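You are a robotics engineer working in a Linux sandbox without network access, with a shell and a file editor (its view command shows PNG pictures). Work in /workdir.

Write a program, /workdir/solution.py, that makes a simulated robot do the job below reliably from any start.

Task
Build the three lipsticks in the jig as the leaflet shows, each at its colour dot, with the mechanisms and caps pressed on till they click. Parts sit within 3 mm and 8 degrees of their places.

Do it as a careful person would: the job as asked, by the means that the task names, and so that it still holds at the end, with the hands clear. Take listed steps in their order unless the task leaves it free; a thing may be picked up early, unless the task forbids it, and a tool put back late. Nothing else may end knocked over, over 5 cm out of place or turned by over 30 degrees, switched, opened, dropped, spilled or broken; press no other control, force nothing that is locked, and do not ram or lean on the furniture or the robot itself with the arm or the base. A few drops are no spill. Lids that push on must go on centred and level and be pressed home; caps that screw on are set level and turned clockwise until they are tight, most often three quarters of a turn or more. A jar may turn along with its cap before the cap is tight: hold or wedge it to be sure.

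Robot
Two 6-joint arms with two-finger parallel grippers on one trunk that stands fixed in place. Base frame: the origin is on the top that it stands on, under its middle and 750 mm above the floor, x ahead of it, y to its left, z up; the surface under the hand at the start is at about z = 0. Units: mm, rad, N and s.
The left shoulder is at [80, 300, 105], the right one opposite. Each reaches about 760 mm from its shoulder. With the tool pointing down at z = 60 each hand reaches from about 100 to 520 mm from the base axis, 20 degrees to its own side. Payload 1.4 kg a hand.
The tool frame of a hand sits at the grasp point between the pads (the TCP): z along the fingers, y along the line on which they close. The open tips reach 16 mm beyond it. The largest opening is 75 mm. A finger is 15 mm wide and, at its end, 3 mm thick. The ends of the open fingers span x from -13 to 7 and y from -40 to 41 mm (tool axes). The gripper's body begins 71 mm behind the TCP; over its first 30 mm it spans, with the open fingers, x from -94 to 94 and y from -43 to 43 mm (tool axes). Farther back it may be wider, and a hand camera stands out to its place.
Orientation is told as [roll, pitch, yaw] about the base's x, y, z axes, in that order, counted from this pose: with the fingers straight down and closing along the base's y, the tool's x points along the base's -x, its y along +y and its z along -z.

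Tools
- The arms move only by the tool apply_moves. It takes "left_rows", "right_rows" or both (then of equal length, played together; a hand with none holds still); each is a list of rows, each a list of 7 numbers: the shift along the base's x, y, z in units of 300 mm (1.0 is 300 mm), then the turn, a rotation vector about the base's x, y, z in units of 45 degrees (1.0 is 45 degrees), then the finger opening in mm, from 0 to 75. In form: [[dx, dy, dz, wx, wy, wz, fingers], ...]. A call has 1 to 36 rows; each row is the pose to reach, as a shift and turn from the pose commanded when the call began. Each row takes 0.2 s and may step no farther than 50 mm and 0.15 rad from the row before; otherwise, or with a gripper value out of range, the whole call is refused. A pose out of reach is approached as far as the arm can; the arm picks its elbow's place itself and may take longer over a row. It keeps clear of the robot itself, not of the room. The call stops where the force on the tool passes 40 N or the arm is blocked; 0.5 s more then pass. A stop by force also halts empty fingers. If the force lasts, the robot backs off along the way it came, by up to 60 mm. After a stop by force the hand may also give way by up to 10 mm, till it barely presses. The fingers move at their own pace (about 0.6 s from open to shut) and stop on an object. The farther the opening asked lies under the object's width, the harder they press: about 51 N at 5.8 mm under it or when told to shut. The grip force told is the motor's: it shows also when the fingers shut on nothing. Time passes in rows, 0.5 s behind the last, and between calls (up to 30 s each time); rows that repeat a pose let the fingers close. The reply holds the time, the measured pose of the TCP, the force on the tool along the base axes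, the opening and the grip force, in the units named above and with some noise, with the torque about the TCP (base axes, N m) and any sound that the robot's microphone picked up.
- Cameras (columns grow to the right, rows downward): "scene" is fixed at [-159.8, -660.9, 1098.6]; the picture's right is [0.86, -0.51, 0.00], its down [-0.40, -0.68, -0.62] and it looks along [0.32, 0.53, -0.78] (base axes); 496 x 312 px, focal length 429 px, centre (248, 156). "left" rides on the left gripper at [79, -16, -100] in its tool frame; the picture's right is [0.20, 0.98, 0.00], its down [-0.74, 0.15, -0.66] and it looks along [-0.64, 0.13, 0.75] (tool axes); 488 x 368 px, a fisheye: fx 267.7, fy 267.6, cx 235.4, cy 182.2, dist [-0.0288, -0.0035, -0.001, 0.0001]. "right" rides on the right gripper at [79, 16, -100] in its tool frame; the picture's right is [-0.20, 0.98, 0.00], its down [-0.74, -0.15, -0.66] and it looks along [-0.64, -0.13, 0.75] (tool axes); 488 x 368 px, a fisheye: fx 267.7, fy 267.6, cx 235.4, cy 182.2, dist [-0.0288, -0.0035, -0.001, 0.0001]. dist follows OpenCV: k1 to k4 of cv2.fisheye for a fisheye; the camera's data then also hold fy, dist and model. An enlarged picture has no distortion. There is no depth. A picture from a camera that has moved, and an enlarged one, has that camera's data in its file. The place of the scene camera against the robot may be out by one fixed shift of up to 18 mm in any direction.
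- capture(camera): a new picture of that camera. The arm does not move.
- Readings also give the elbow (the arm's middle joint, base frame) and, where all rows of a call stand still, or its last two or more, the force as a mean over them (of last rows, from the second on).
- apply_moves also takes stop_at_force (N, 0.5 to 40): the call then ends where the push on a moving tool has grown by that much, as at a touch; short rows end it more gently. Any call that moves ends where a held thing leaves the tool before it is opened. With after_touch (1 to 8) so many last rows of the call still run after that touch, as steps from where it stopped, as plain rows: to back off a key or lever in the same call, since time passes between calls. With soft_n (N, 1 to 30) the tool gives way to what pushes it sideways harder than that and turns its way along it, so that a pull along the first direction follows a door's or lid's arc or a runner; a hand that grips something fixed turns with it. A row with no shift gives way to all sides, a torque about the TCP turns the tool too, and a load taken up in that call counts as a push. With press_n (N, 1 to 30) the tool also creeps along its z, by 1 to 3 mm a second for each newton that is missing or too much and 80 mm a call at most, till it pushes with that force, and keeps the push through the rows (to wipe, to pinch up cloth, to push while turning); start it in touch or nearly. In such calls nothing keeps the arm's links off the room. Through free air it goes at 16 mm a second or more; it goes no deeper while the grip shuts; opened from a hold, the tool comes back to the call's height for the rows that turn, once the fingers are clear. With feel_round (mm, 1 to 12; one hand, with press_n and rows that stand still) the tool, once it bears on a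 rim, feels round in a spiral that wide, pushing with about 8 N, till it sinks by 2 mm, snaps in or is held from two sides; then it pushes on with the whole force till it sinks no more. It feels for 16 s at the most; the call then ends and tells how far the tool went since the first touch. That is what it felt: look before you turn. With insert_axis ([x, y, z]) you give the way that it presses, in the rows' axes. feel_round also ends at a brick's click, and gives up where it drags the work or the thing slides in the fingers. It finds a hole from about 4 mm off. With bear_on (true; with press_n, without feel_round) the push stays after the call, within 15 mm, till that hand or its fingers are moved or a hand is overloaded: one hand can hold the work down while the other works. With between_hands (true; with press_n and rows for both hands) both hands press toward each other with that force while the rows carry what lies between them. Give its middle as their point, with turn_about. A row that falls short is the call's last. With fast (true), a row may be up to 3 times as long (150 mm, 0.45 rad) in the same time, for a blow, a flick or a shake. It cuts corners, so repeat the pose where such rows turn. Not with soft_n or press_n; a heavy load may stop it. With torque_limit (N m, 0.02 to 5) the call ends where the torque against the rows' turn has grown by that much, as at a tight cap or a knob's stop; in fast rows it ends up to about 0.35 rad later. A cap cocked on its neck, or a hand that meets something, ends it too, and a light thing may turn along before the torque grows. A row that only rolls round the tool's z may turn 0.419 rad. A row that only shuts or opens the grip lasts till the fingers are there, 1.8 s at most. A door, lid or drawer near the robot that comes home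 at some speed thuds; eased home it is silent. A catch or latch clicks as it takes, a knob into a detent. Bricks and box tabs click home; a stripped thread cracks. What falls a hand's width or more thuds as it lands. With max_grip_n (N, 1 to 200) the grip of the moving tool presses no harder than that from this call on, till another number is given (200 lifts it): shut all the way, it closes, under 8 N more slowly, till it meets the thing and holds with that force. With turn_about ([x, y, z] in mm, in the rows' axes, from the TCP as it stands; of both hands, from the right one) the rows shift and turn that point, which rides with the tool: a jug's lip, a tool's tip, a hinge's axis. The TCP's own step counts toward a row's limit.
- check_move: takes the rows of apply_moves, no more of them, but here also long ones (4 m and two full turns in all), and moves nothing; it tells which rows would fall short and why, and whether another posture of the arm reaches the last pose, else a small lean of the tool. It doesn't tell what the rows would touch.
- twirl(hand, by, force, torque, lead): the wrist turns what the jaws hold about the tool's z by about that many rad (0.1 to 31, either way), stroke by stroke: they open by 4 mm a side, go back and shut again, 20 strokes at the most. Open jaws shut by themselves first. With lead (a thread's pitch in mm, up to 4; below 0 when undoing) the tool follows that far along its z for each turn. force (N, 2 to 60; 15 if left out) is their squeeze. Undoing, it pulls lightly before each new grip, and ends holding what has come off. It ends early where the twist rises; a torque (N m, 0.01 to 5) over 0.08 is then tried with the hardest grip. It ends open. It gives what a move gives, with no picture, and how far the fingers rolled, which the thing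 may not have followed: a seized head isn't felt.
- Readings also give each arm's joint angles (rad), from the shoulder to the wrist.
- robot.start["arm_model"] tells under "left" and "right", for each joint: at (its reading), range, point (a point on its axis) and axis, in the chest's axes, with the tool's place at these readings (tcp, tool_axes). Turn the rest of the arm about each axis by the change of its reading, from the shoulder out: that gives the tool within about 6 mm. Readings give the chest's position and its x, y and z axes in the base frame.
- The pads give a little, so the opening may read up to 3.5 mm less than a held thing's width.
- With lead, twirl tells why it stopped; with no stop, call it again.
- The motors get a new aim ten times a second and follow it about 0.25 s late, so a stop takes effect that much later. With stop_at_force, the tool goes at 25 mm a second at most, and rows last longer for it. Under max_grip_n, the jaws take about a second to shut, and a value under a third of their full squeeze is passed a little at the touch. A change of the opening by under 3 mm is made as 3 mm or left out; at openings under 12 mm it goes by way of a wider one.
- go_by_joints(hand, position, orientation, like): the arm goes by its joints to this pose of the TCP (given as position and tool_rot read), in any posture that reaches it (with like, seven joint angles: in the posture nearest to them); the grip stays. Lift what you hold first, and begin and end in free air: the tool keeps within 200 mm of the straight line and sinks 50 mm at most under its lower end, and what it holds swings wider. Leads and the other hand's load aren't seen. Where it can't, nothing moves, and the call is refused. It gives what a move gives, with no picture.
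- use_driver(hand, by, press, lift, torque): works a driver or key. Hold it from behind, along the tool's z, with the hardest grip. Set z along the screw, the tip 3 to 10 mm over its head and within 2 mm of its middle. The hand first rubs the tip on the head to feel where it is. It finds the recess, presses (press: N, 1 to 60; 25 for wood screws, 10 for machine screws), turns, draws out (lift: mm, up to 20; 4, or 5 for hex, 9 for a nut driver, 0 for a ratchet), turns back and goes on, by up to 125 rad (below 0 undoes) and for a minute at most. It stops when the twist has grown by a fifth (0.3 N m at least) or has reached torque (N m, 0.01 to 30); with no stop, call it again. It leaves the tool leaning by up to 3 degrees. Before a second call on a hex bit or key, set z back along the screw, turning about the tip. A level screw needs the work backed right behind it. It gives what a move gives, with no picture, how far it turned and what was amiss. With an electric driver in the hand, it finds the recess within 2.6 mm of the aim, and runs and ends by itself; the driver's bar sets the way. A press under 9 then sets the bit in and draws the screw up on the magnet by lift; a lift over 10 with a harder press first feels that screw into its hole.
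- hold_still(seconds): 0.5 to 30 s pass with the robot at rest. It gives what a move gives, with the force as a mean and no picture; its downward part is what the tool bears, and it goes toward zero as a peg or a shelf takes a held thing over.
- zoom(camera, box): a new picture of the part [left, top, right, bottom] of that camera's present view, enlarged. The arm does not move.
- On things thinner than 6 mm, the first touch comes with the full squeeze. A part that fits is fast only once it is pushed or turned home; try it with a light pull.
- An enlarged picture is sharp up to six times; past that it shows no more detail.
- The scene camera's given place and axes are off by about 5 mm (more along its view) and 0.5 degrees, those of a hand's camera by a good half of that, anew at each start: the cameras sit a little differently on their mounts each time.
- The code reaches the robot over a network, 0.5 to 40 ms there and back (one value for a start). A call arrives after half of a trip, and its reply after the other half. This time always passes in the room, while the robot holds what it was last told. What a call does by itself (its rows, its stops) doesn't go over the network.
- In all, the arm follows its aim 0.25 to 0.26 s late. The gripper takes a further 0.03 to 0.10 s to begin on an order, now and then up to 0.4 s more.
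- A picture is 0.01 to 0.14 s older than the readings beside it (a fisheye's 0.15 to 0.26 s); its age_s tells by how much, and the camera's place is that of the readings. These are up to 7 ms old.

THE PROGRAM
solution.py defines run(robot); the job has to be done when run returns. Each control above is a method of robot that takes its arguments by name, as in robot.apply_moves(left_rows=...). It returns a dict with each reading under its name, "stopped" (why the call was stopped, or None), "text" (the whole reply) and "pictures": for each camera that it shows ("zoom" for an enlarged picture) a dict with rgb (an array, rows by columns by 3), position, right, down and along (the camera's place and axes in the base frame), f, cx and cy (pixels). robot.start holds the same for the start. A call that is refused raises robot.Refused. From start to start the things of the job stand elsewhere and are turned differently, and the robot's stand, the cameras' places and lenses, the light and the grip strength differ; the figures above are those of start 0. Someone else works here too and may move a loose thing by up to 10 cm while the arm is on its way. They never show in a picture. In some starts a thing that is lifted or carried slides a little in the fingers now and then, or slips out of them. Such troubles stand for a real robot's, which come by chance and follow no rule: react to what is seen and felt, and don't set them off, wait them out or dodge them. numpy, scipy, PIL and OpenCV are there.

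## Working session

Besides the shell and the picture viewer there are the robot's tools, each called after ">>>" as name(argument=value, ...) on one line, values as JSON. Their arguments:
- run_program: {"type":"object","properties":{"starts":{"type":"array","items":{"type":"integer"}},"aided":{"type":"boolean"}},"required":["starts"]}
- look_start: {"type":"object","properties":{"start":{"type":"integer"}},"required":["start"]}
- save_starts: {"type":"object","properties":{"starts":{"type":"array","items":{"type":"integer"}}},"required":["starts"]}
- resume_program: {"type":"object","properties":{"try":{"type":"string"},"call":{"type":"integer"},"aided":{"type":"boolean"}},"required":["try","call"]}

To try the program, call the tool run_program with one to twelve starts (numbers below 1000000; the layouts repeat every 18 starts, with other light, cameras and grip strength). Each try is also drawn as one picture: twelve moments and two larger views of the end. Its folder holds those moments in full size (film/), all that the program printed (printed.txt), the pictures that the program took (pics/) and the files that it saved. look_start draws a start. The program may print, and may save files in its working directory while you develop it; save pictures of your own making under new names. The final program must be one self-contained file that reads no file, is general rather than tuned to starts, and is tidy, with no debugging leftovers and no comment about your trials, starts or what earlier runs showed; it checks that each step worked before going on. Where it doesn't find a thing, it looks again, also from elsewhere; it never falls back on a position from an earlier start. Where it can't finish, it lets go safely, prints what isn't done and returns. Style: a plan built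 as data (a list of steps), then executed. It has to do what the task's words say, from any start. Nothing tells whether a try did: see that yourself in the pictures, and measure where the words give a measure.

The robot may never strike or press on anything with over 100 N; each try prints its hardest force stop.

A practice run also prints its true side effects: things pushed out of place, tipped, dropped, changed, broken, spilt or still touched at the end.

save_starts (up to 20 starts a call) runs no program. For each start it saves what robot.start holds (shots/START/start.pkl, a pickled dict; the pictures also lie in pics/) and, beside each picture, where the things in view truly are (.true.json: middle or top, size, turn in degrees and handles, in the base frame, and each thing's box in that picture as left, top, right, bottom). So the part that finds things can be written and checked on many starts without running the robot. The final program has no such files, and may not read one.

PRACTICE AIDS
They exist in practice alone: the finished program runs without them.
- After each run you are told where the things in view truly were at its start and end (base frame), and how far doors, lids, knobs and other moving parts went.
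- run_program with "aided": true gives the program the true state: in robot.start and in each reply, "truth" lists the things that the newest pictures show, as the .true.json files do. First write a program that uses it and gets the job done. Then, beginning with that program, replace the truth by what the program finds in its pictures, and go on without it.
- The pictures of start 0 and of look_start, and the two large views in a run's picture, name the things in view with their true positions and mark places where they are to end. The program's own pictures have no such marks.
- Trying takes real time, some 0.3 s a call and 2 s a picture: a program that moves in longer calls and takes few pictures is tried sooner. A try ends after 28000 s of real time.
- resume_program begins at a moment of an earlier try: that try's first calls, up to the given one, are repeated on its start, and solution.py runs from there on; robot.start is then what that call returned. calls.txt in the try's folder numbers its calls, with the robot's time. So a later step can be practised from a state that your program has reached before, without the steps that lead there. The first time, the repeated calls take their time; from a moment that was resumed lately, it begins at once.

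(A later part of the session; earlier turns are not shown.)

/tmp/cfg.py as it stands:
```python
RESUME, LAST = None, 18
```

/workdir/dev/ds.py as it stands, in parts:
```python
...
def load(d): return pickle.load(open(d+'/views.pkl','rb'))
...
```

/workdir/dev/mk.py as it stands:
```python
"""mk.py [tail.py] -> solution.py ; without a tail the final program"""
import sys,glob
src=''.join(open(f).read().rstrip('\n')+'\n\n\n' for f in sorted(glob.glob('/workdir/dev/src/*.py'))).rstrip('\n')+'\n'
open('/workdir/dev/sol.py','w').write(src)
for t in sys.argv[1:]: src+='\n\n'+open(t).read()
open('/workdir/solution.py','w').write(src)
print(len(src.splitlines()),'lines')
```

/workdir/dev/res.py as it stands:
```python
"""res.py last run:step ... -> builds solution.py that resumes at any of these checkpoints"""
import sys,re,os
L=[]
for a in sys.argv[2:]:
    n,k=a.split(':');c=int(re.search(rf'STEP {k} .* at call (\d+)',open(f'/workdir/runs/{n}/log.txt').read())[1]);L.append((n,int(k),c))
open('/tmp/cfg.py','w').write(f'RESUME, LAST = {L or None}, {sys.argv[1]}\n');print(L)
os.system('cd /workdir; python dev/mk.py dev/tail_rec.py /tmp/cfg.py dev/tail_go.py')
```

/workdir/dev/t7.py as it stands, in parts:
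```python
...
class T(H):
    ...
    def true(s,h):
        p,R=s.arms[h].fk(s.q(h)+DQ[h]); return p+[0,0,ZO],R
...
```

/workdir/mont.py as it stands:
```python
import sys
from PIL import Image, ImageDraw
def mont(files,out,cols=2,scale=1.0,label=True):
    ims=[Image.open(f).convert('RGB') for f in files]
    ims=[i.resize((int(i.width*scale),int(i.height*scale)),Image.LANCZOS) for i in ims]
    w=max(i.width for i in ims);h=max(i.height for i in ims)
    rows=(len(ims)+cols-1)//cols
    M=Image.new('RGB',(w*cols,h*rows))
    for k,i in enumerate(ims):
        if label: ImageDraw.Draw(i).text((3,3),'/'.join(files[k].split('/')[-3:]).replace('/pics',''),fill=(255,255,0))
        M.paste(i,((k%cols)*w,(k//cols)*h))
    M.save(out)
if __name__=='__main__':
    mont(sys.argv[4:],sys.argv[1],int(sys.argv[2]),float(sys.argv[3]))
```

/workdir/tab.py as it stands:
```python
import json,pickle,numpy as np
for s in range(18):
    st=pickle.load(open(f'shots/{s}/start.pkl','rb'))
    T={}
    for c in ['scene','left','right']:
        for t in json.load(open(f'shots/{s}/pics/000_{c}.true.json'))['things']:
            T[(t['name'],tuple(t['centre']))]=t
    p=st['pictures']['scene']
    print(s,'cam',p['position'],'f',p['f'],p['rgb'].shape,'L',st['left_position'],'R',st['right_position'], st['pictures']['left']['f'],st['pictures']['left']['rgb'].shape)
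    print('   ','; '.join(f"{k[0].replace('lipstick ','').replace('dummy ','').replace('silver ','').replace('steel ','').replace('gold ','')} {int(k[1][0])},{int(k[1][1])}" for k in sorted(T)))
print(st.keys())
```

```bash
cd /workdir; python dev/mont.py /tmp/m.png 3 0.85 runs/029_start2/film/0{0,7,8,9}*.png runs/029_start2/film/1*.png; sed -n '/^STEP 9 /,/^STEP 12 /p' runs/029_start2/log.txt | cut -c1-170
```

```text
STEP 9 Step(kind='bullet', colour='pink', dot='red') at call 393
  #394 r x3 ask [ 0.41 -0.05 27.31] got [-0.39 -0.76 26.7 ] F [-1.  -0.1  0.2] w 34.5   
  PICK pink bullet [424. -46.   2.] right tilt 15 swing -5 cost 1.0 call 395
  #397 r x3 ask [ -0.23  -2.91 -54.86] got [  1.49  -3.09 -56.32] F [1.7 1.5 0.1] w 29.5   
  #399 r x4 ask [ -3.1   -1.02 -22.14] got [ -3.67  -0.78 -22.18] F [2.9 0.7 0.8] w 29.5 {'stop_at_force': 15}  
    v123 pick bullet sup 0.88 n 115 px/mm 9.3 moved [-0.78  2.    0.93] [-0.47  0.3   0.  ] sd [0.13 0.06 0.2 ]
  #401 r x4 ask [ -0.24   1.75 -22.01] got [  0.19   0.72 -17.15] F [-0.8  0.4  0.8] w 29.5 {'stop_at_force': 15}  
  #402 r x2 ask [-0.18  0.67 -4.82] got [-0.04  0.29 -4.9 ] F [-0.7 -0.6 -0.3] w 29.5 {'stop_at_force': 15}  
    v124 pick bullet sup 0.80 n 115 px/mm 9.0 moved [ 0.14  0.47 -0.87] [-0.82  1.08 -0.  ] sd [0.12 0.05 0.17]
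  #404 r x3 ask [0. 0. 0.] got [ 0.42  0.39 -1.31] F [ 0.9 -0.2  0.3] w 10.2   
  #405 r x2 ask [ 0.19 -0.06 15.05] got [-1.01 -1.66 10.56] F [ 0.3  0.1 -0.4] w 10.2   
    v125 measure_load bullet sup 0.24 n 87 px/mm 9.0 moved [ 0.73  0.32 -1.25] [-1.48  1.22  0.01] sd [0.26 0.11 0.35]
    v125 measure_load bullet sup 0.76 n 82 px/mm 9.1 moved [0.42 0.37 1.53] [ 0.27  1.82 -0.02] sd [0.13 0.05 0.18]
  #410 r x2 ask [3.43 0.63 0.75] got [3.39 1.01 1.53] F [-0.5 -0.3 -0.2] w 10.2   
    v126 measure_load bullet sup 0.77 n 84 px/mm 9.0 moved [-0.19 -0.06  0.22] [0.97 0.49 0.01] sd [0.12 0.1  0.19]
    v126 measure_load bullet sup 0.78 n 83 px/mm 9.0 moved [-0.15 -0.02  0.14] [0.88 0.57 0.01] sd [0.11 0.1  0.18]
    v127 line_up Jig sup 0.78 n 830 px/mm 2.3 moved [-0.59  0.11  0.41] [ 0.03 -0.65 -0.32] sd [0.11 0.06 0.18]
  #413 r x2 ask [ -0.92  -0.08 -10.36] got [ 0.53  0.05 -9.53] F [-0.7 -0.6 -0.5] w 10.2   
  #414 r x2 ask [-0.84 -0.07 -6.87] got [-1.57  0.17 -9.64] F [-0.7 -1.2 -0.6] w 10.2   
    v128 measure_load bullet sup 0.69 n 83 px/mm 6.6 moved [ 0.05  0.17 -0.21] [ 0.64  0.89 -0.01] sd [0.13 0.11 0.21]
    v128 measure_load bullet sup 0.69 n 83 px/mm 6.6 moved [ 0.05  0.17 -0.21] [ 0.64  0.89 -0.01] sd [0.13 0.11 0.21]
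    v128 fit_stack base sup 0.79 n 173 px/mm 5.2 moved [-0.19  0.84  0.27] [ 0.01 -0.03  0.  ] sd [0.1  0.09 0.16]
  #416 r x2 ask [-0.07  0.25 -4.28] got [ 1.25 -0.44 -3.47] F [ 1.   0.4 -0.5] w 10.2   
    v129 measure_load bullet sup 0.71 n 84 px/mm 6.8 moved [-0.09 -0.02  0.08] [0.72 0.7  0.  ] sd [0.12 0.1  0.19]
    v129 measure_load bullet sup 0.71 n 82 px/mm 6.8 moved [-0.04  0.02 -0.  ] [ 0.63  0.8  -0.  ] sd [0.12 0.1  0.19]
    v129 fit_stack base sup 0.81 n 162 px/mm 5.4 moved [ 0.37 -1.04  0.07] [0.01 0.02 0.  ] sd [0.1  0.08 0.15]
  #418 r x5 ask [-0.44  0.78 -9.  ] got [ 0.29  0.87 -7.09] F [0.2 0.3 0.9] w 10.2   
  #419 r x5 ask [-0.13  0.04 -9.  ] got [ -0.35  -0.54 -10.51] F [ 0.4  0.1 -0.1] w 10.2   
  #420 r x4 ask [-0.09  0.03 -6.47] got [ 0.   -0.33 -7.08] F [0.4 0.7 0.6] w 10.2   
  #421 r x3 ask [0. 0. 0.] got [-0.1  0.1 -0. ] F [ 0.5 -0.1  0.5] w 29.2   
  #422 r x5 ask [ 0.64 -0.2  45.03] got [-0.14 -0.1  45.41] F [0.5 0.1 0. ] w 29.2   
    v130 fit_stack base sup 0.84 n 296 px/mm 5.8 moved [-1.    0.2   0.26] [-0.05  0.05 -0.  ] sd [0.06 0.06 0.14]
    v130 check_top bullet sup 0.76 n 39 px/mm 6.4 moved [ 0.42  0.26 -0.4 ] [-0.29  0.73 -0.01] sd [0.29 0.29 0.34]
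STEP 10 Step(kind='bullet', colour='red', dot='black') at call 423
  PICK red bullet [ 174. -112.   -2.] right tilt 10 swing 1 cost 0.1 call 424
  #426 r x3 ask [ -3.59  -1.65 -50.67] got [ -5.43  -1.67 -47.59] F [ 0.9 -0.1  0.3] w 29.2   
  #427 r x2 ask [ 1.82  0.03 -3.15] got [ 1.87 -0.13 -3.15] F [-0.4  0.8  1.1] w 29.2   
  #429 r x4 ask [  2.08   0.97 -27.12] got [  4.09   0.88 -26.39] F [-0.6 -0.1  0.4] w 29.2 {'stop_at_force': 15}  
    v132 pick bullet sup 0.90 n 115 px/mm 9.7 moved [-1.1  -1.02  2.74] [-0.83 -0.08  0.  ] sd [0.08 0.1  0.2 ]
  #431 r x4 ask [ -2.99  -0.98 -20.92] got [ -3.09  -2.04 -21.69] F [-0.3  0.5  0.1] w 29.2 {'stop_at_force': 15}  
  #432 r x2 ask [0.37 0.79 0.78] got [-0.29  0.11 -0.52] F [ 0.1 -0.7  0.8] w 29.2 {'stop_at_force': 15}  
  #433 r x2 ask [0.58 0.72 1.28] got [0.68 1.3  0.7 ] F [-1.1 -0.9 -0.8] w 29.2 {'stop_at_force': 15}  
    v133 pick bullet sup 0.85 n 115 px/mm 9.2 moved [-0.32  1.21 -0.45] [-1.15  0.26  0.  ] sd [0.08 0.1  0.18]
  #435 r x3 ask [0. 0. 0.] got [0.29 0.38 0.8 ] F [ 0.8  0.2 -0.5] w 10.2   
  #436 r x2 ask [ 0.29  0.03 15.06] got [-0.47  0.07 14.23] F [-0.8  0.2  0.6] w 10.2   
    v134 measure_load bullet sup 0.85 n 82 px/mm 9.3 moved [-0.56 -0.26 -0.18] [-0.46  2.24 -0.  ] sd [0.08 0.1  0.19]
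    v134 measure_load bullet sup 0.86 n 84 px/mm 9.3 moved [-0.56 -0.27 -0.17] [-0.45  2.23 -0.  ] sd [0.08 0.1  0.19]
  #441 r x2 ask [-1.11  0.18 -4.19] got [-0.36  0.4  -3.61] F [0.  1.1 0.5] w 10.2   
    v135 measure_load bullet sup 0.83 n 83 px/mm 9.2 moved [-0.31  0.06  0.21] [1.03 0.95 0.02] sd [0.11 0.09 0.2 ]
    v135 measure_load bullet sup 0.83 n 83 px/mm 9.2 moved [-0.31  0.06  0.21] [1.03 0.95 0.02] sd [0.11 0.09 0.2 ]
    v136 line_up Jig sup 0.68 n 1257 px/mm 1.8 moved [0.26 0.13 0.2 ] [-0.27 -0.23 -0.06] sd [0.08 0.06 0.16]
  #444 r x2 ask [ -0.62   0.44 -10.57] got [ -0.22  -1.04 -11.06] F [0.4 0.4 0.4] w 10.2   
  #445 r x2 ask [-0.2   0.86 -5.57] got [ 0.57  0.88 -5.3 ] F [ 0.   0.7 -0.9] w 10.2   
    v137 measure_load bullet sup 0.75 n 84 px/mm 6.6 moved [-0.24  0.15  0.07] [ 0.85  1.03 -0.  ] sd [0.11 0.09 0.21]
    v137 measure_load bullet sup 0.75 n 84 px/mm 6.6 moved [-0.24  0.15  0.07] [ 0.85  1.03 -0.  ] sd [0.11 0.09 0.21]
    v137 fit_stack base sup 0.78 n 189 px/mm 5.1 moved [-0.87 -0.55  0.54] [ 0.04 -0.15  0.  ] sd [0.1  0.08 0.17]
  #447 r x2 ask [-1.14 -0.05 -5.86] got [-1.5  -0.31 -7.02] F [ 0.7 -0.5  0.5] w 10.2   
    v138 measure_load bullet sup 0.77 n 84 px/mm 7.0 moved [-0.12  0.2  -0.15] [ 0.84  1.   -0.01] sd [0.12 0.1  0.22]
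    v138 measure_load bullet sup 0.77 n 84 px/mm 7.0 moved [-0.12  0.2  -0.15] [ 0.84  1.   -0.01] sd [0.12 0.1  0.22]
    v138 fit_stack base sup 0.77 n 171 px/mm 5.5 moved [-0.32  0.59  0.04] [ 0.01 -0.12  0.  ] sd [0.1  0.08 0.17]
  #449 r x2 ask [ 0.28 -0.06 18.39] got [ 0.86  0.04 16.33] F [-0.5  0.7  0.1] w 10.2   
  #450 r x2 ask [-1.84  0.74 -2.9 ] got [-1.87 -0.1  -2.12] F [-0.7 -0.8 -1.3] w 10.2   
  #451 r x2 ask [-0.01  0.51 -6.8 ] got [-0.42 -0.01 -5.81] F [0.8 0.  0.2] w 10.2   
    v139 measure_load bullet sup 0.77 n 84 px/mm 6.7 moved [-0.23  0.09  0.16] [0.81 0.91 0.  ] sd [0.11 0.09 0.21]
    v139 measure_load bullet sup 0.77 n 83 px/mm 6.7 moved [-0.25  0.08  0.2 ] [0.83 0.89 0.  ] sd [0.11 0.09 0.21]
    v139 fit_stack base sup 0.77 n 189 px/mm 5.1 moved [-0.35  0.4   0.21] [ 0.09 -0.02  0.  ] sd [0.1  0.08 0.17]
  #453 r x2 ask [ 0.12  0.7  -5.89] got [-0.03  1.19 -5.1 ] F [0.7 0.  0.1] w 10.2   
    v140 measure_load bullet sup 0.76 n 84 px/mm 6.9 moved [-0.11  0.17 -0.13] [0.66 1.03 0.  ] sd [0.11 0.09 0.2 ]
    v140 measure_load bullet sup 0.76 n 84 px/mm 6.9 moved [-0.11  0.17 -0.13] [0.66 1.03 0.  ] sd [0.11 0.09 0.2 ]
    v140 fit_stack base sup 0.78 n 177 px/mm 5.3 moved [-0.04 -0.02 -0.06] [ 0.02 -0.02  0.  ] sd [0.1  0.08 0.17]
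  #455 r x2 ask [ 0.07 -0.11 -3.3 ] got [ 0.46  0.58 -4.3 ] F [-0.7 -0.7 -1.1] w 10.2   
    v141 measure_load bullet sup 0.77 n 84 px/mm 7.0 moved [-0.15  0.11  0.03] [0.79 0.8  0.01] sd [0.12 0.1  0.21]
    v141 measure_load bullet sup 0.77 n 84 px/mm 7.0 moved [-0.15  0.11  0.03] [0.79 0.8  0.01] sd [0.12 0.1  0.21]
    v141 fit_stack base sup 0.78 n 172 px/mm 5.5 moved [ 0.26 -0.22  0.06] [ 0.01 -0.03  0.  ] sd [0.09 0.08 0.17]
  #457 r x5 ask [ 0.2  -0.13 -9.  ] got [-0.99  1.4  -8.41] F [ 1.  -0.4  0.8] w 10.2   
  #458 r x5 ask [-0.13  0.02 -9.01] got [  0.07  -0.43 -10.79] F [-0.1  0.9 -0.6] w 10.2   
  #459 r x3 ask [-0.05  0.01 -3.54] got [ 0.15 -0.92 -3.29] F [1.1 1.3 0.1] w 10.2   
  #460 r x3 ask [0. 0. 0.] got [-0.49  0.09 -0.13] F [-0.1  0.6 -0.2] w 29.2   
  #461 r x5 ask [ 0.67 -0.13 45.03] got [-1.1   0.33 41.46] F [ 0.  -0.6 -0.6] w 29.2   
    v142 fit_stack base sup 0.80 n 313 px/mm 6.1 moved [ 0.32 -0.25  0.01] [0.04 0.02 0.  ] sd [0.06 0.05 0.15]
    v142 check_top bullet sup 0.79 n 41 px/mm 6.8 moved [0.11 0.31 0.16] [-0.54  0.48 -0.  ] sd [0.29 0.24 0.34]
STEP 11 Step(kind='bullet', colour='purple', dot='teal') at call 462
  PICK purple bullet [ 342. -106.   -1.] right tilt 10 swing -25 cost 0.5 call 463
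  #465 r x3 ask [ -0.02  -1.72 -56.02] got [  1.56  -3.06 -56.22] F [0.2 1.1 0.2] w 29.2   
  #467 r x4 ask [ -4.12   3.27 -22.89] got [ -2.67   3.1  -22.89] F [ 0.  -0.3  1.1] w 29.2 {'stop_at_force': 15}  
    v144 pick bullet sup 0.85 n 115 px/mm 9.6 moved [-1.37  1.9  -0.09] [-0.16  0.13  0.  ] sd [0.13 0.02 0.22]
  #469 r x4 ask [ -2.85   2.07 -23.11] got [ -3.35   0.9  -22.39] F [-0.5 -0.5  0. ] w 29.2 {'stop_at_force': 15}  
  #470 r x2 ask [ 0.6   0.82 -0.71] got [ 0.6   1.41 -0.68] F [0.  0.4 0.3] w 29.2 {'stop_at_force': 15}  
    v145 pick bullet sup 0.81 n 115 px/mm 9.2 moved [ 0.14 -0.23 -0.06] [-0.29  0.64 -0.  ] sd [0.13 0.02 0.19]
  #472 r x3 ask [0. 0. 0.] got [ 0.1 -0.1  0. ] F [-0.7  0.  -0.2] w 10.2   
  #473 r x2 ask [ 0.25 -0.02 15.05] got [-0.27  0.72 11.54] F [ 0.7  0.3 -0.1] w 10.2   
    v146 measure_load bullet sup 0.82 n 85 px/mm 9.2 moved [ 0.71 -0.01 -0.86] [ 0.39  1.03 -0.01] sd [0.14 0.02 0.2 ]
    v146 measure_load bullet sup 0.82 n 85 px/mm 9.2 moved [ 0.71 -0.01 -0.86] [ 0.39  1.03 -0.01] sd [0.14 0.02 0.2 ]
  #478 r x2 ask [-2.09  1.26 -2.45] got [-2.67  1.25 -1.64] F [ 1.   0.2 -0.3] w 10.2   
    v147 measure_load bullet sup 0.84 n 83 px/mm 9.2 moved [-0.02 -0.19  0.13] [ 0.32  0.4  -0.  ] sd [0.12 0.07 0.2 ]
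    v147 measure_load bullet sup 0.83 n 85 px/mm 9.2 moved [ 0.01 -0.17  0.07] [ 0.29  0.46 -0.  ] sd [0.12 0.07 0.2 ]
    v148 line_up Jig sup 0.68 n 1253 px/mm 1.6 moved [-0.76  0.96  0.33] [-0.27 -0.22  0.17] sd [0.11 0.14 0.21]
  #481 r x2 ask [ -0.31   1.38 -10.33] got [ -0.55   0.39 -10.49] F [0.6 0.6 0.4] w 10.2   
  #482 r x2 ask [ 0.17  0.59 -5.83] got [-0.13  1.19 -5.31] F [0.6 0.  1. ] w 10.2   
    v149 measure_load bullet sup 0.78 n 84 px/mm 6.6 moved [ 0.06 -0.11  0.09] [0.47 0.16 0.  ] sd [0.13 0.08 0.21]
    v149 measure_load bullet sup 0.78 n 84 px/mm 6.6 moved [ 0.08 -0.1   0.05] [0.45 0.18 0.  ] sd [0.13 0.08 0.21]
    v149 fit_stack base sup 0.79 n 198 px/mm 5.0 moved [-0.06  0.01  0.33] [ 0.06 -0.14  0.  ] sd [0.1  0.07 0.17]
  #484 r x2 ask [ 0.17 -0.16 -5.52] got [ 0.68 -0.01 -4.99] F [0.7 0.3 0.2] w 10.2   
    v150 measure_load bullet sup 0.79 n 84 px/mm 6.8 moved [ 0.18 -0.04 -0.15] [0.24 0.48 0.  ] sd [0.13 0.08 0.22]
    v150 measure_load bullet sup 0.79 n 84 px/mm 6.8 moved [ 0.14 -0.06 -0.11] [0.25 0.5  0.  ] sd [0.13 0.08 0.22]
    v150 fit_stack base sup 0.79 n 182 px/mm 5.3 moved [ 0.61 -0.47 -0.21] [ 0.03 -0.08  0.  ] sd [0.1  0.07 0.17]
  #486 r x2 ask [-0.   -0.53 -2.85] got [-0.65 -0.3  -2.91] F [0.9 0.7 0. ] w 10.2   
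    v151 measure_load bullet sup 0.78 n 83 px/mm 7.0 moved [ 0.1  -0.13  0.  ] [0.42 0.19 0.  ] sd [0.13 0.08 0.21]
    v151 measure_load bullet sup 0.78 n 85 px/mm 7.0 moved [ 0.13 -0.12 -0.04] [0.39 0.23 0.  ] sd [0.13 0.08 0.21]
    v151 fit_stack base sup 0.78 n 176 px/mm 5.5 moved [-0.09  0.24  0.15] [ 0.03 -0.07  0.  ] sd [0.1  0.06 0.17]
  #488 r x5 ask [ 0.38  0.45 -9.  ] got [ 0.63  0.69 -8.68] F [-0.5  0.   0.3] w 10.2   
  #489 r x5 ask [-0.14  0.01 -9.01] got [ 0.73  1.3  -8.59] F [ 1.1 -0.1  0.2] w 10.2   
  #490 r x4 ask [-0.1   0.01 -6.21] got [-0.3  -0.51 -6.29] F [ 0.4 -0.7 -0.3] w 10.2   
  #491 r x3 ask [0. 0. 0.] got [ 0.21 -0.3   0.01] F [0.  0.2 0.4] w 29.2   
  #492 r x5 ask [ 0.7  -0.07 45.04] got [-0.85 -0.04 42.47] F [ 0.3  0.6 -0.7] w 29.2   
    v152 fit_stack base sup 0.81 n 312 px/mm 6.0 moved [-0.28  0.15  0.31] [ 0.03 -0.03  0.  ] sd [0.06 0.04 0.15]
    v152 check_top bullet sup 0.74 n 40 px/mm 6.7 moved [0.22 0.26 0.04] [ 0.09  0.4  -0.01] sd [0.31 0.22 0.36]
STEP 12 Step(kind='collar', colour='', dot='red') at call 493
python3.13: can't open file '/workdir/dev/mont.py': [Errno 2] No such file or directory
```

View /tmp/m.png

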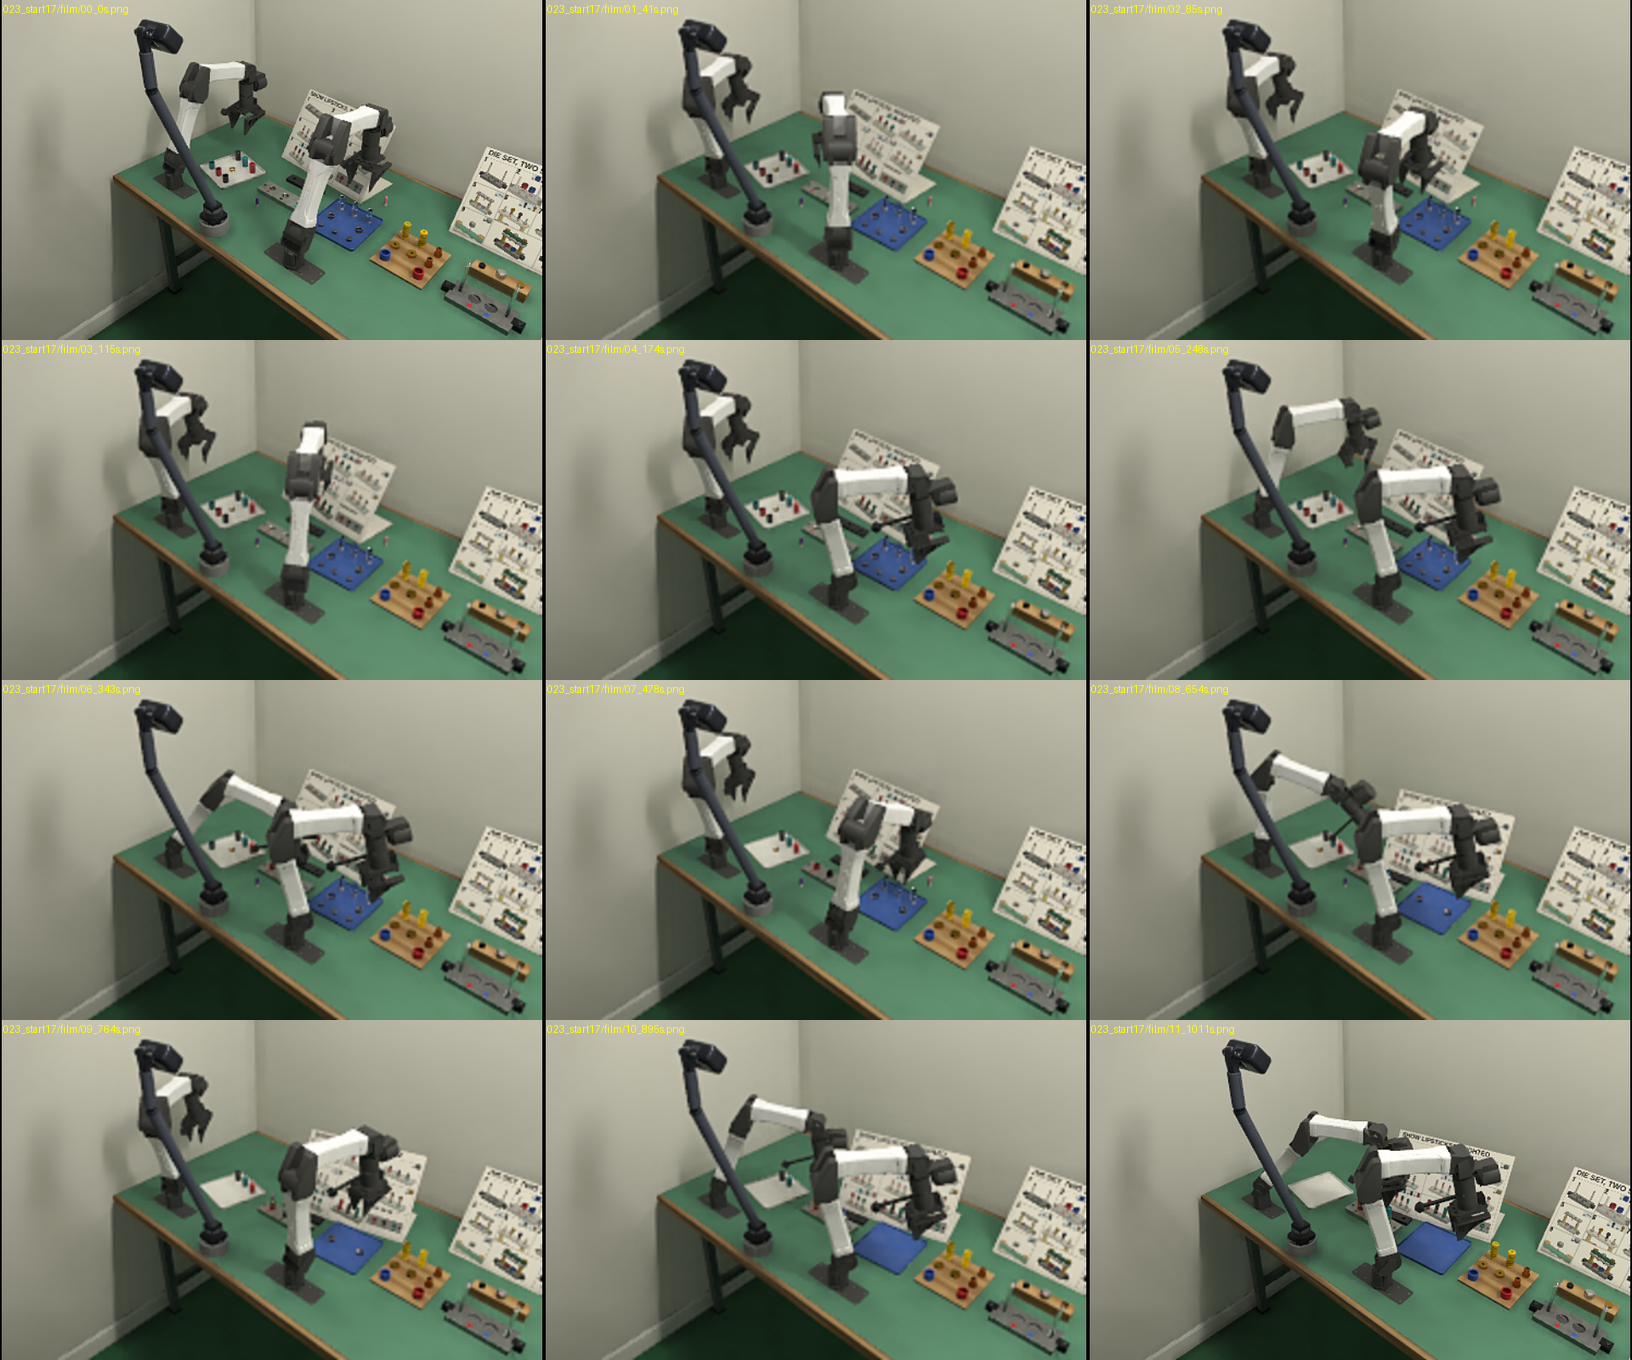

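```bash
cd /workdir; ls *.py; python mont.py /tmp/m.png 3 0.85 runs/029_start2/film/0{0,7,8,9}*.png runs/029_start2/film/1*.png
```

```text
mont.py
solution.py
tab.py
```

View /tmp/m.png

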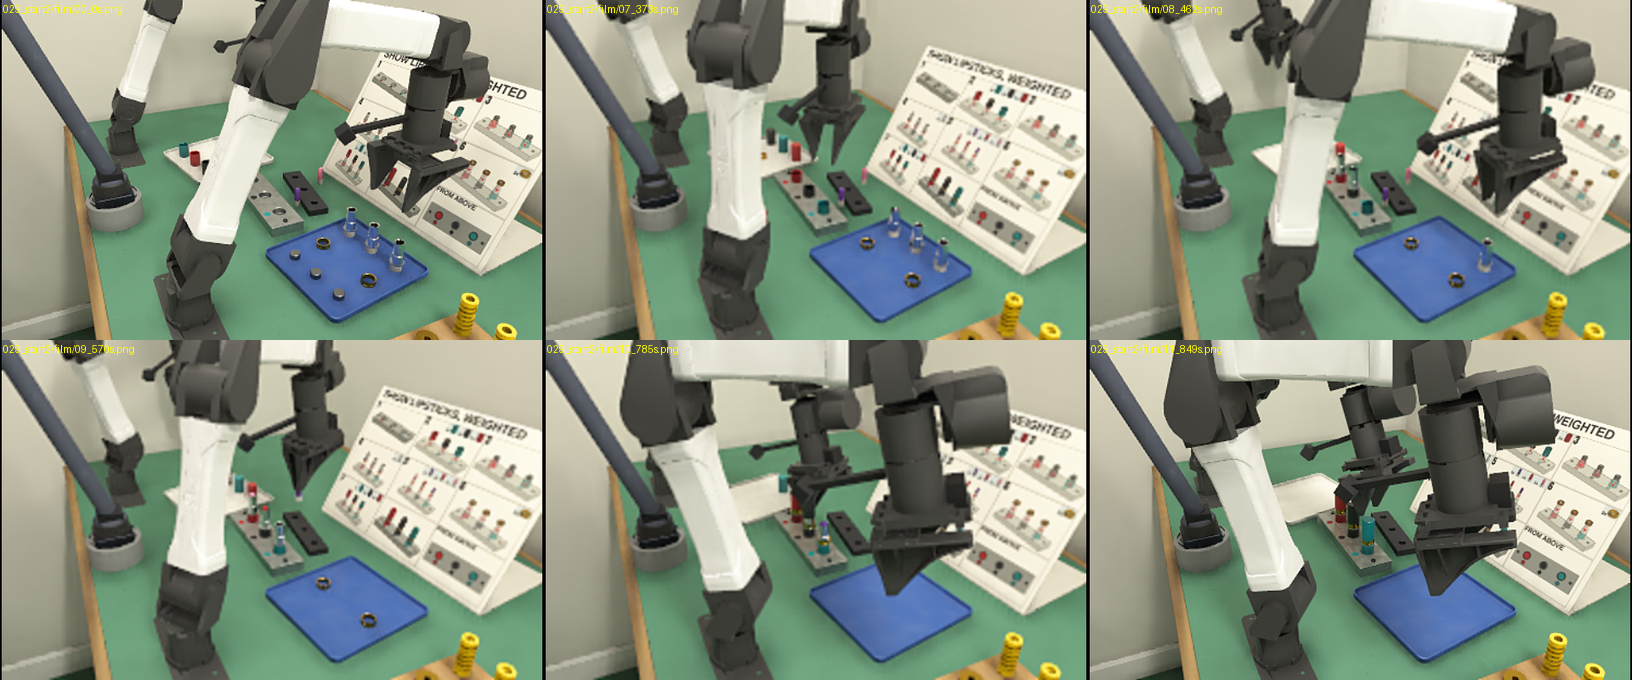

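```bash
cd /workdir; python - <<'E'
import json,glob
for s in (2,):
    for f in glob.glob(f'shots/{s}/pics/*scene*.true.json'):
        d=json.load(open(f))
        L=d if isinstance(d,list) else list(d.values())[0]
        for t in L: 
            if 'rack' in str(t) or 'bullet' in str(t): print(t)
E
python tab.py | cut -c1-260 | head -40
```

```text
0 cam [-159.8 -660.9 1098.6] f 428.6 (312, 496, 3) L [397.6, 297.0, 105.6] R [398.5, -297.5, 125.5] 267.7 (368, 488, 3)
    black base 270,206; black cap 375,332; collar 322,269; collar 342,-332; collar 357,-221; pink bullet 173,22; purple bullet 104,-56; red bullet 342,87; red base 263,261; red cap 389,220; mechanism 409,-285; mechanism 416,-229; weight 282,-324; weight 290,-2
1 cam [-217.1 -461.2  749.6] f 428.6 (312, 496, 3) L [397.8, 297.1, 112.7] R [398.5, -297.0, 119.5] 267.7 (368, 488, 3)
    black base 199,446; black cap 282,588; collar 191,39; collar 217,-71; collar 240,517; pink bullet 380,346; purple bullet 336,321; red bullet 154,296; red base 183,500; red cap 314,481; mechanism 250,52; mechanism 263,-2; weight 133,25; weight 146,-30; weig
2 cam [ -48.5 -798.5  517.3] f 428.6 (312, 496, 3) L [397.0, 297.1, 125.5] R [397.4, -297.2, 120.9] 267.7 (368, 488, 3)
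    black base 209,90; black cap 303,224; collar 256,157; collar 312,-245; collar 329,-355; pink bullet 419,-45; purple bullet 334,-102; red base 197,145; red cap 326,115; mechanism 371,-236; mechanism 380,-291; mechanism 388,-346; weight 253,-254; weight 261,
3 cam [-104.7 -312.4  849.4] f 424.5 (312, 496, 3) L [397.5, 296.6, 114.4] R [397.3, -296.6, 121.1] 267.7 (368, 488, 3)
    black base 227,340; black cap 386,381; collar 307,361; collar 331,-253; collar 333,-141; pink bullet 344,104; purple bullet 296,-39; red bullet 340,-42; red base 254,389; red cap 332,283; mechanism 392,-198; mechanism 393,-142; weight 271,-252; weight 272,
4 cam [-38.5 112.1 949.3] f 312.9 (312, 496, 3) L [398.6, 297.3, 118.4] R [398.2, -296.9, 120.9] 267.7 (368, 488, 3)
    black base 217,164; black cap 340,273; collar 279,219; collar 313,-375; collar 315,-263; pink bullet 234,-113; red bullet 423,49; red base 219,220; red cap 337,161; mechanism 373,-376; mechanism 374,-320; mechanism 375,-264; weight 253,-374; weight 254,-31
5 cam [-102.   345.9  808. ] f 359.3 (312, 496, 3) L [396.1, 296.8, 113.7] R [398.2, -296.8, 120.3] 267.7 (368, 488, 3)
    black base 286,136; black cap 431,212; collar 335,-401; collar 339,-289; collar 359,174; pink bullet 200,-169; purple bullet 110,159; red bullet 441,-134; red base 301,190; red cap 402,104; mechanism 397,-347; mechanism 399,-291; weight 275,-399; weight 27
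6 cam [-297.  -663.8 1055.6] f 428.6 (312, 496, 3) L [397.1, 296.9, 104.3] R [398.3, -297.3, 118.7] 267.7 (368, 488, 3)
    black base 203,134; black cap 333,235; collar 268,184; collar 334,-380; collar 349,-269; pink bullet 333,-190; purple bullet 410,86; red bullet 138,-63; red base 209,190; red cap 323,123; mechanism 401,-332; mechanism 408,-277; weight 275,-372; weight 282,
7 cam [-18.5 -34.5 961.3] f 428.6 (312, 496, 3) L [396.4, 297.1, 114.1] R [397.9, -297.1, 121.2] 267.7 (368, 488, 3)
    black base 258,199; black cap 359,329; collar 309,264; collar 315,-186; collar 317,-298; pink bullet 340,46; purple bullet 90,-11; red bullet 339,88; red base 249,255; red cap 377,218; mechanism 375,-185; mechanism 376,-241; weight 255,-187; weight 256,-24
8 cam [-254.7 -533.  1078.9] f 428.6 (312, 496, 3) L [396.9, 296.9, 111.8] R [398.2, -297.4, 119.0] 267.7 (368, 488, 3)
    black base 240,221; black cap 374,314; collar 225,-261; collar 279,-163; collar 307,267; pink bullet 335,-56; purple bullet 483,244; red bullet 449,214; red base 248,276; red cap 359,204; mechanism 277,-290; mechanism 304,-241; mechanism 331,-192; weight 1
9 cam [-53.4   5.1 928.2] f 428.6 (312, 496, 3) L [397.0, 296.6, 120.2] R [397.9, -297.1, 124.5] 267.7 (368, 488, 3)
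    black base 284,204; black cap 384,334; collar 271,-267; collar 296,-158; collar 334,269; pink bullet 183,29; purple bullet 171,271; red bullet 346,117; red base 275,259; red cap 402,224; mechanism 342,-226; mechanism 355,-171; weight 213,-253; weight 225,-
10 cam [ -7.8 -97.4 958.4] f 428.6 (312, 496, 3) L [397.3, 297.0, 113.6] R [397.8, -297.5, 120.2] 267.7 (368, 488, 3)
    black base 252,239; black cap 382,339; collar 317,289; collar 328,-159; collar 339,-271; pink bullet 156,-33; purple bullet 177,92; red bullet 97,150; red base 257,295; red cap 371,228; mechanism 388,-153; mechanism 393,-209; weight 268,-165; weight 274,-2
11 cam [  4.5 113.4 946.1] f 428.6 (312, 496, 3) L [397.8, 297.5, 116.2] R [397.2, -297.0, 121.7] 267.7 (368, 488, 3)
    black base 319,137; black cap 462,217; collar 269,-264; collar 311,-368; collar 391,177; pink bullet 379,6; purple bullet 191,-32; red bullet 226,207; red base 332,192; red cap 436,109; mechanism 324,-241; mechanism 345,-293; weight 213,-287; weight 234,-3
12 cam [-269.7 -528.2  646. ] f 397.9 (312, 496, 3) L [398.3, 296.9, 116.2] R [397.6, -297.3, 120.9] 267.7 (368, 488, 3)
    black cap 286,526; collar 205,-50; collar 206,509; collar 246,54; pink bullet 153,263; purple bullet 337,204; red bullet 406,396; red cap 229,430; mechanism 260,-72; mechanism 281,-20; mechanism 302,32; weight 149,-28; weight 169,24; weight 190,76; teal ba
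13 cam [-160.5 -793.9  599.9] f 428.6 (312, 496, 3) L [396.5, 296.7, 105.0] R [398.2, -297.3, 123.3] 267.7 (368, 488, 3)
    black base 179,-11; black cap 243,140; collar 211,65; collar 324,-470; collar 325,-358; pink bullet 338,-213; red bullet 194,-293; red base 156,40; red cap 289,38; mechanism 384,-471; mechanism 384,-415; mechanism 385,-359; weight 264,-470; weight 264,-414
14 cam [-291.7  481.7  598.8] f 428.6 (312, 496, 3) L [397.4, 296.8, 114.2] R [397.2, -297.7, 121.6] 267.7 (368, 488, 3)
    black base 250,219; black cap 378,322; collar 286,-139; collar 291,-251; collar 314,271; pink bullet 398,145; purple bullet 53,144; red bullet 156,-186; red base 254,275; red cap 369,210; mechanism 346,-137; mechanism 349,-193; weight 226,-142; weight 229,
15 cam [-206.5  364.9  858.9] f 371.4 (312, 496, 3) L [396.5, 296.9, 117.8] R [398.0, -297.0, 125.1] 267.7 (368, 488, 3)
    black base 217,125; black cap 311,260; collar 264,-272; collar 264,192; collar 273,-383; pink bullet 340,-75; purple bullet 479,-425; red bullet 405,-259; red base 205,180; red cap 334,150; mechanism 324,-267; mechanism 328,-322; weight 204,-277; weight 20
16 cam [-146.5 -257.8  948.9] f 428.6 (312, 496, 3) L [187.4, 628.0, 112.9] R [397.8, -296.9, 121.4] 267.7 (368, 488, 3)
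    black base 167,420; black cap 264,552; collar 215,486; collar 354,-83; collar 368,28; pink bullet 79,3; purple bullet 133,268; red bullet 457,411; red base 156,475; red cap 285,442; mechanism 421,-35; mechanism 428,21; weight 294,-75; weight 302,-19; weigh
17 cam [-751.8 -971.6 1043.6] f 428.6 (312, 496, 3) L [396.5, 297.6, 114.3] R [397.7, -296.9, 120.9] 267.7 (368, 488, 3)
    black base 204,171; black cap 346,253; collar 275,212; collar 311,-252; collar 315,-364; pink bullet 501,-350; red base 217,225; red cap 321,144; mechanism 371,-250; mechanism 373,-306; mechanism 375,-362; weight 251,-254; weight 253,-310; weight 255,-366;
dict_keys(['stopped', 'text', 'clock', 'left_position', 'left_tool_rot', 'left_wrist_force', 'left_moment', 'left_width', 'left_grasp_force', 'left_joint angles', 'left_elbow', 'right_position', 'right_tool_rot', 'right_wrist_force', 'right_moment', 'right_widTraceback (most recent call last):
  File "<stdin>", line 6, in <module>
TypeError: 'float' object is not iterable
```

```bash
cd /workdir; ls shots/2/pics; python - <<'E'
import json,glob
for f in glob.glob(f'shots/2/pics/*.true.json'):
    s=open(f).read(); d=json.loads(s); print(f, type(d), list(d)[:5] if isinstance(d,dict) else '')
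    for k,v in d.items():
        if isinstance(v,list):
            for t in v:
                if 'rack' in str(t): print(t)
E
```

```text
000_left.json
000_left.png
000_left.true.json
000_right.json
000_right.png
000_right.true.json
000_scene.json
000_scene.png
000_scene.true.json
shots/2/pics/000_scene.true.json <class 'dict'> ['time_s', 'things']
shots/2/pics/000_right.true.json <class 'dict'> ['time_s', 'things']
shots/2/pics/000_left.true.json <class 'dict'> ['time_s', 'things']
```

```bash
cd /workdir; python - <<'E'
import cv2,glob,numpy as np
fs=sorted(glob.glob('runs/029_start2/film/*.png'))
ims=[cv2.imread(f) for f in fs]; print(ims[0].shape)
c=[cv2.resize(im[170:300,290:440],None,fx=2.2,fy=2.2) for im in ims]
for im,f in zip(c,fs): cv2.putText(im,f[-11:-4],(3,14),0,.5,(0,255,255),1)
cv2.imwrite('/tmp/m.png',np.vstack([np.hstack(c[i:i+4]) for i in (0,4,8)]))
E
```

```text
(400, 640, 3)
```

View /tmp/m.png

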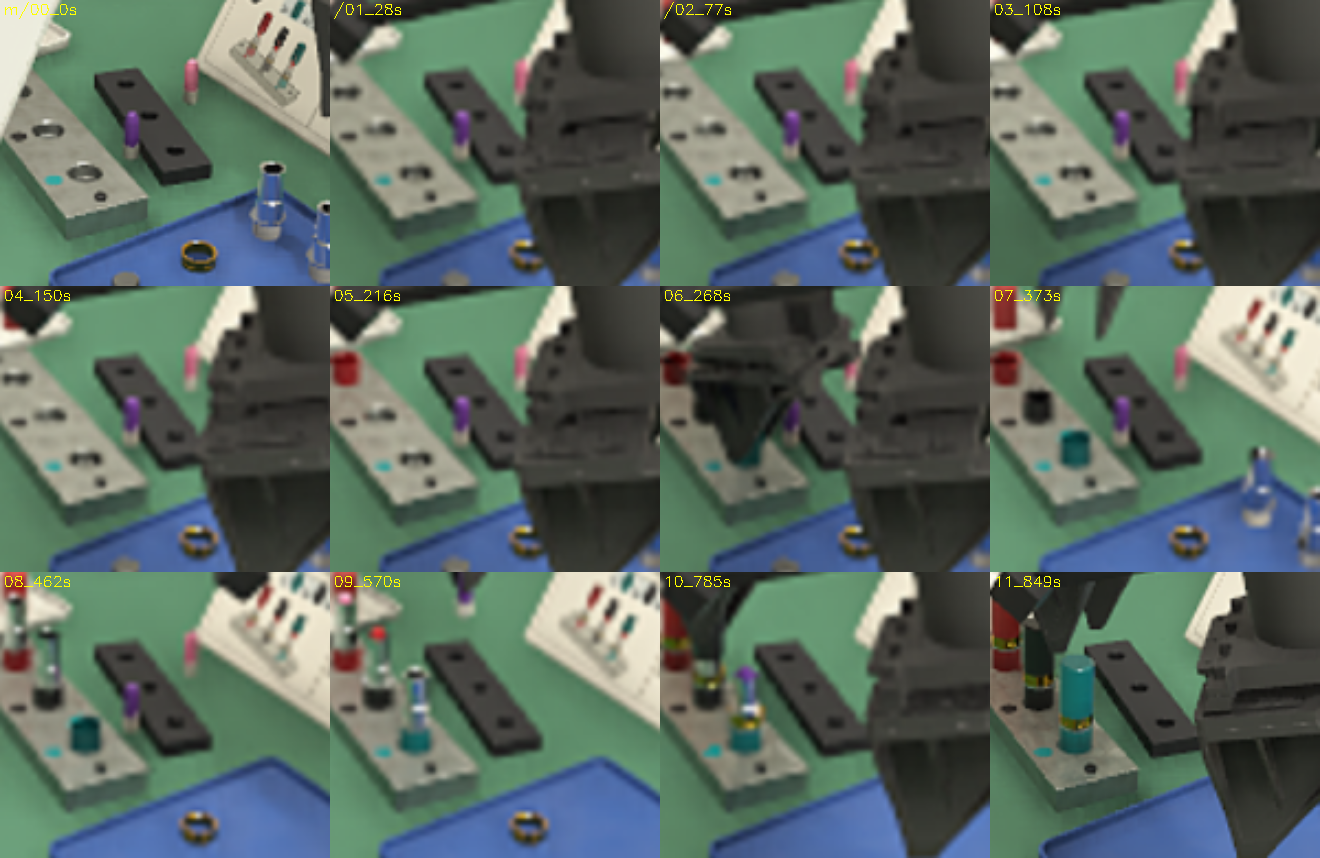

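```bash
cd /workdir; python dev/res.py 18
```

```text
1541 lines
[]
```

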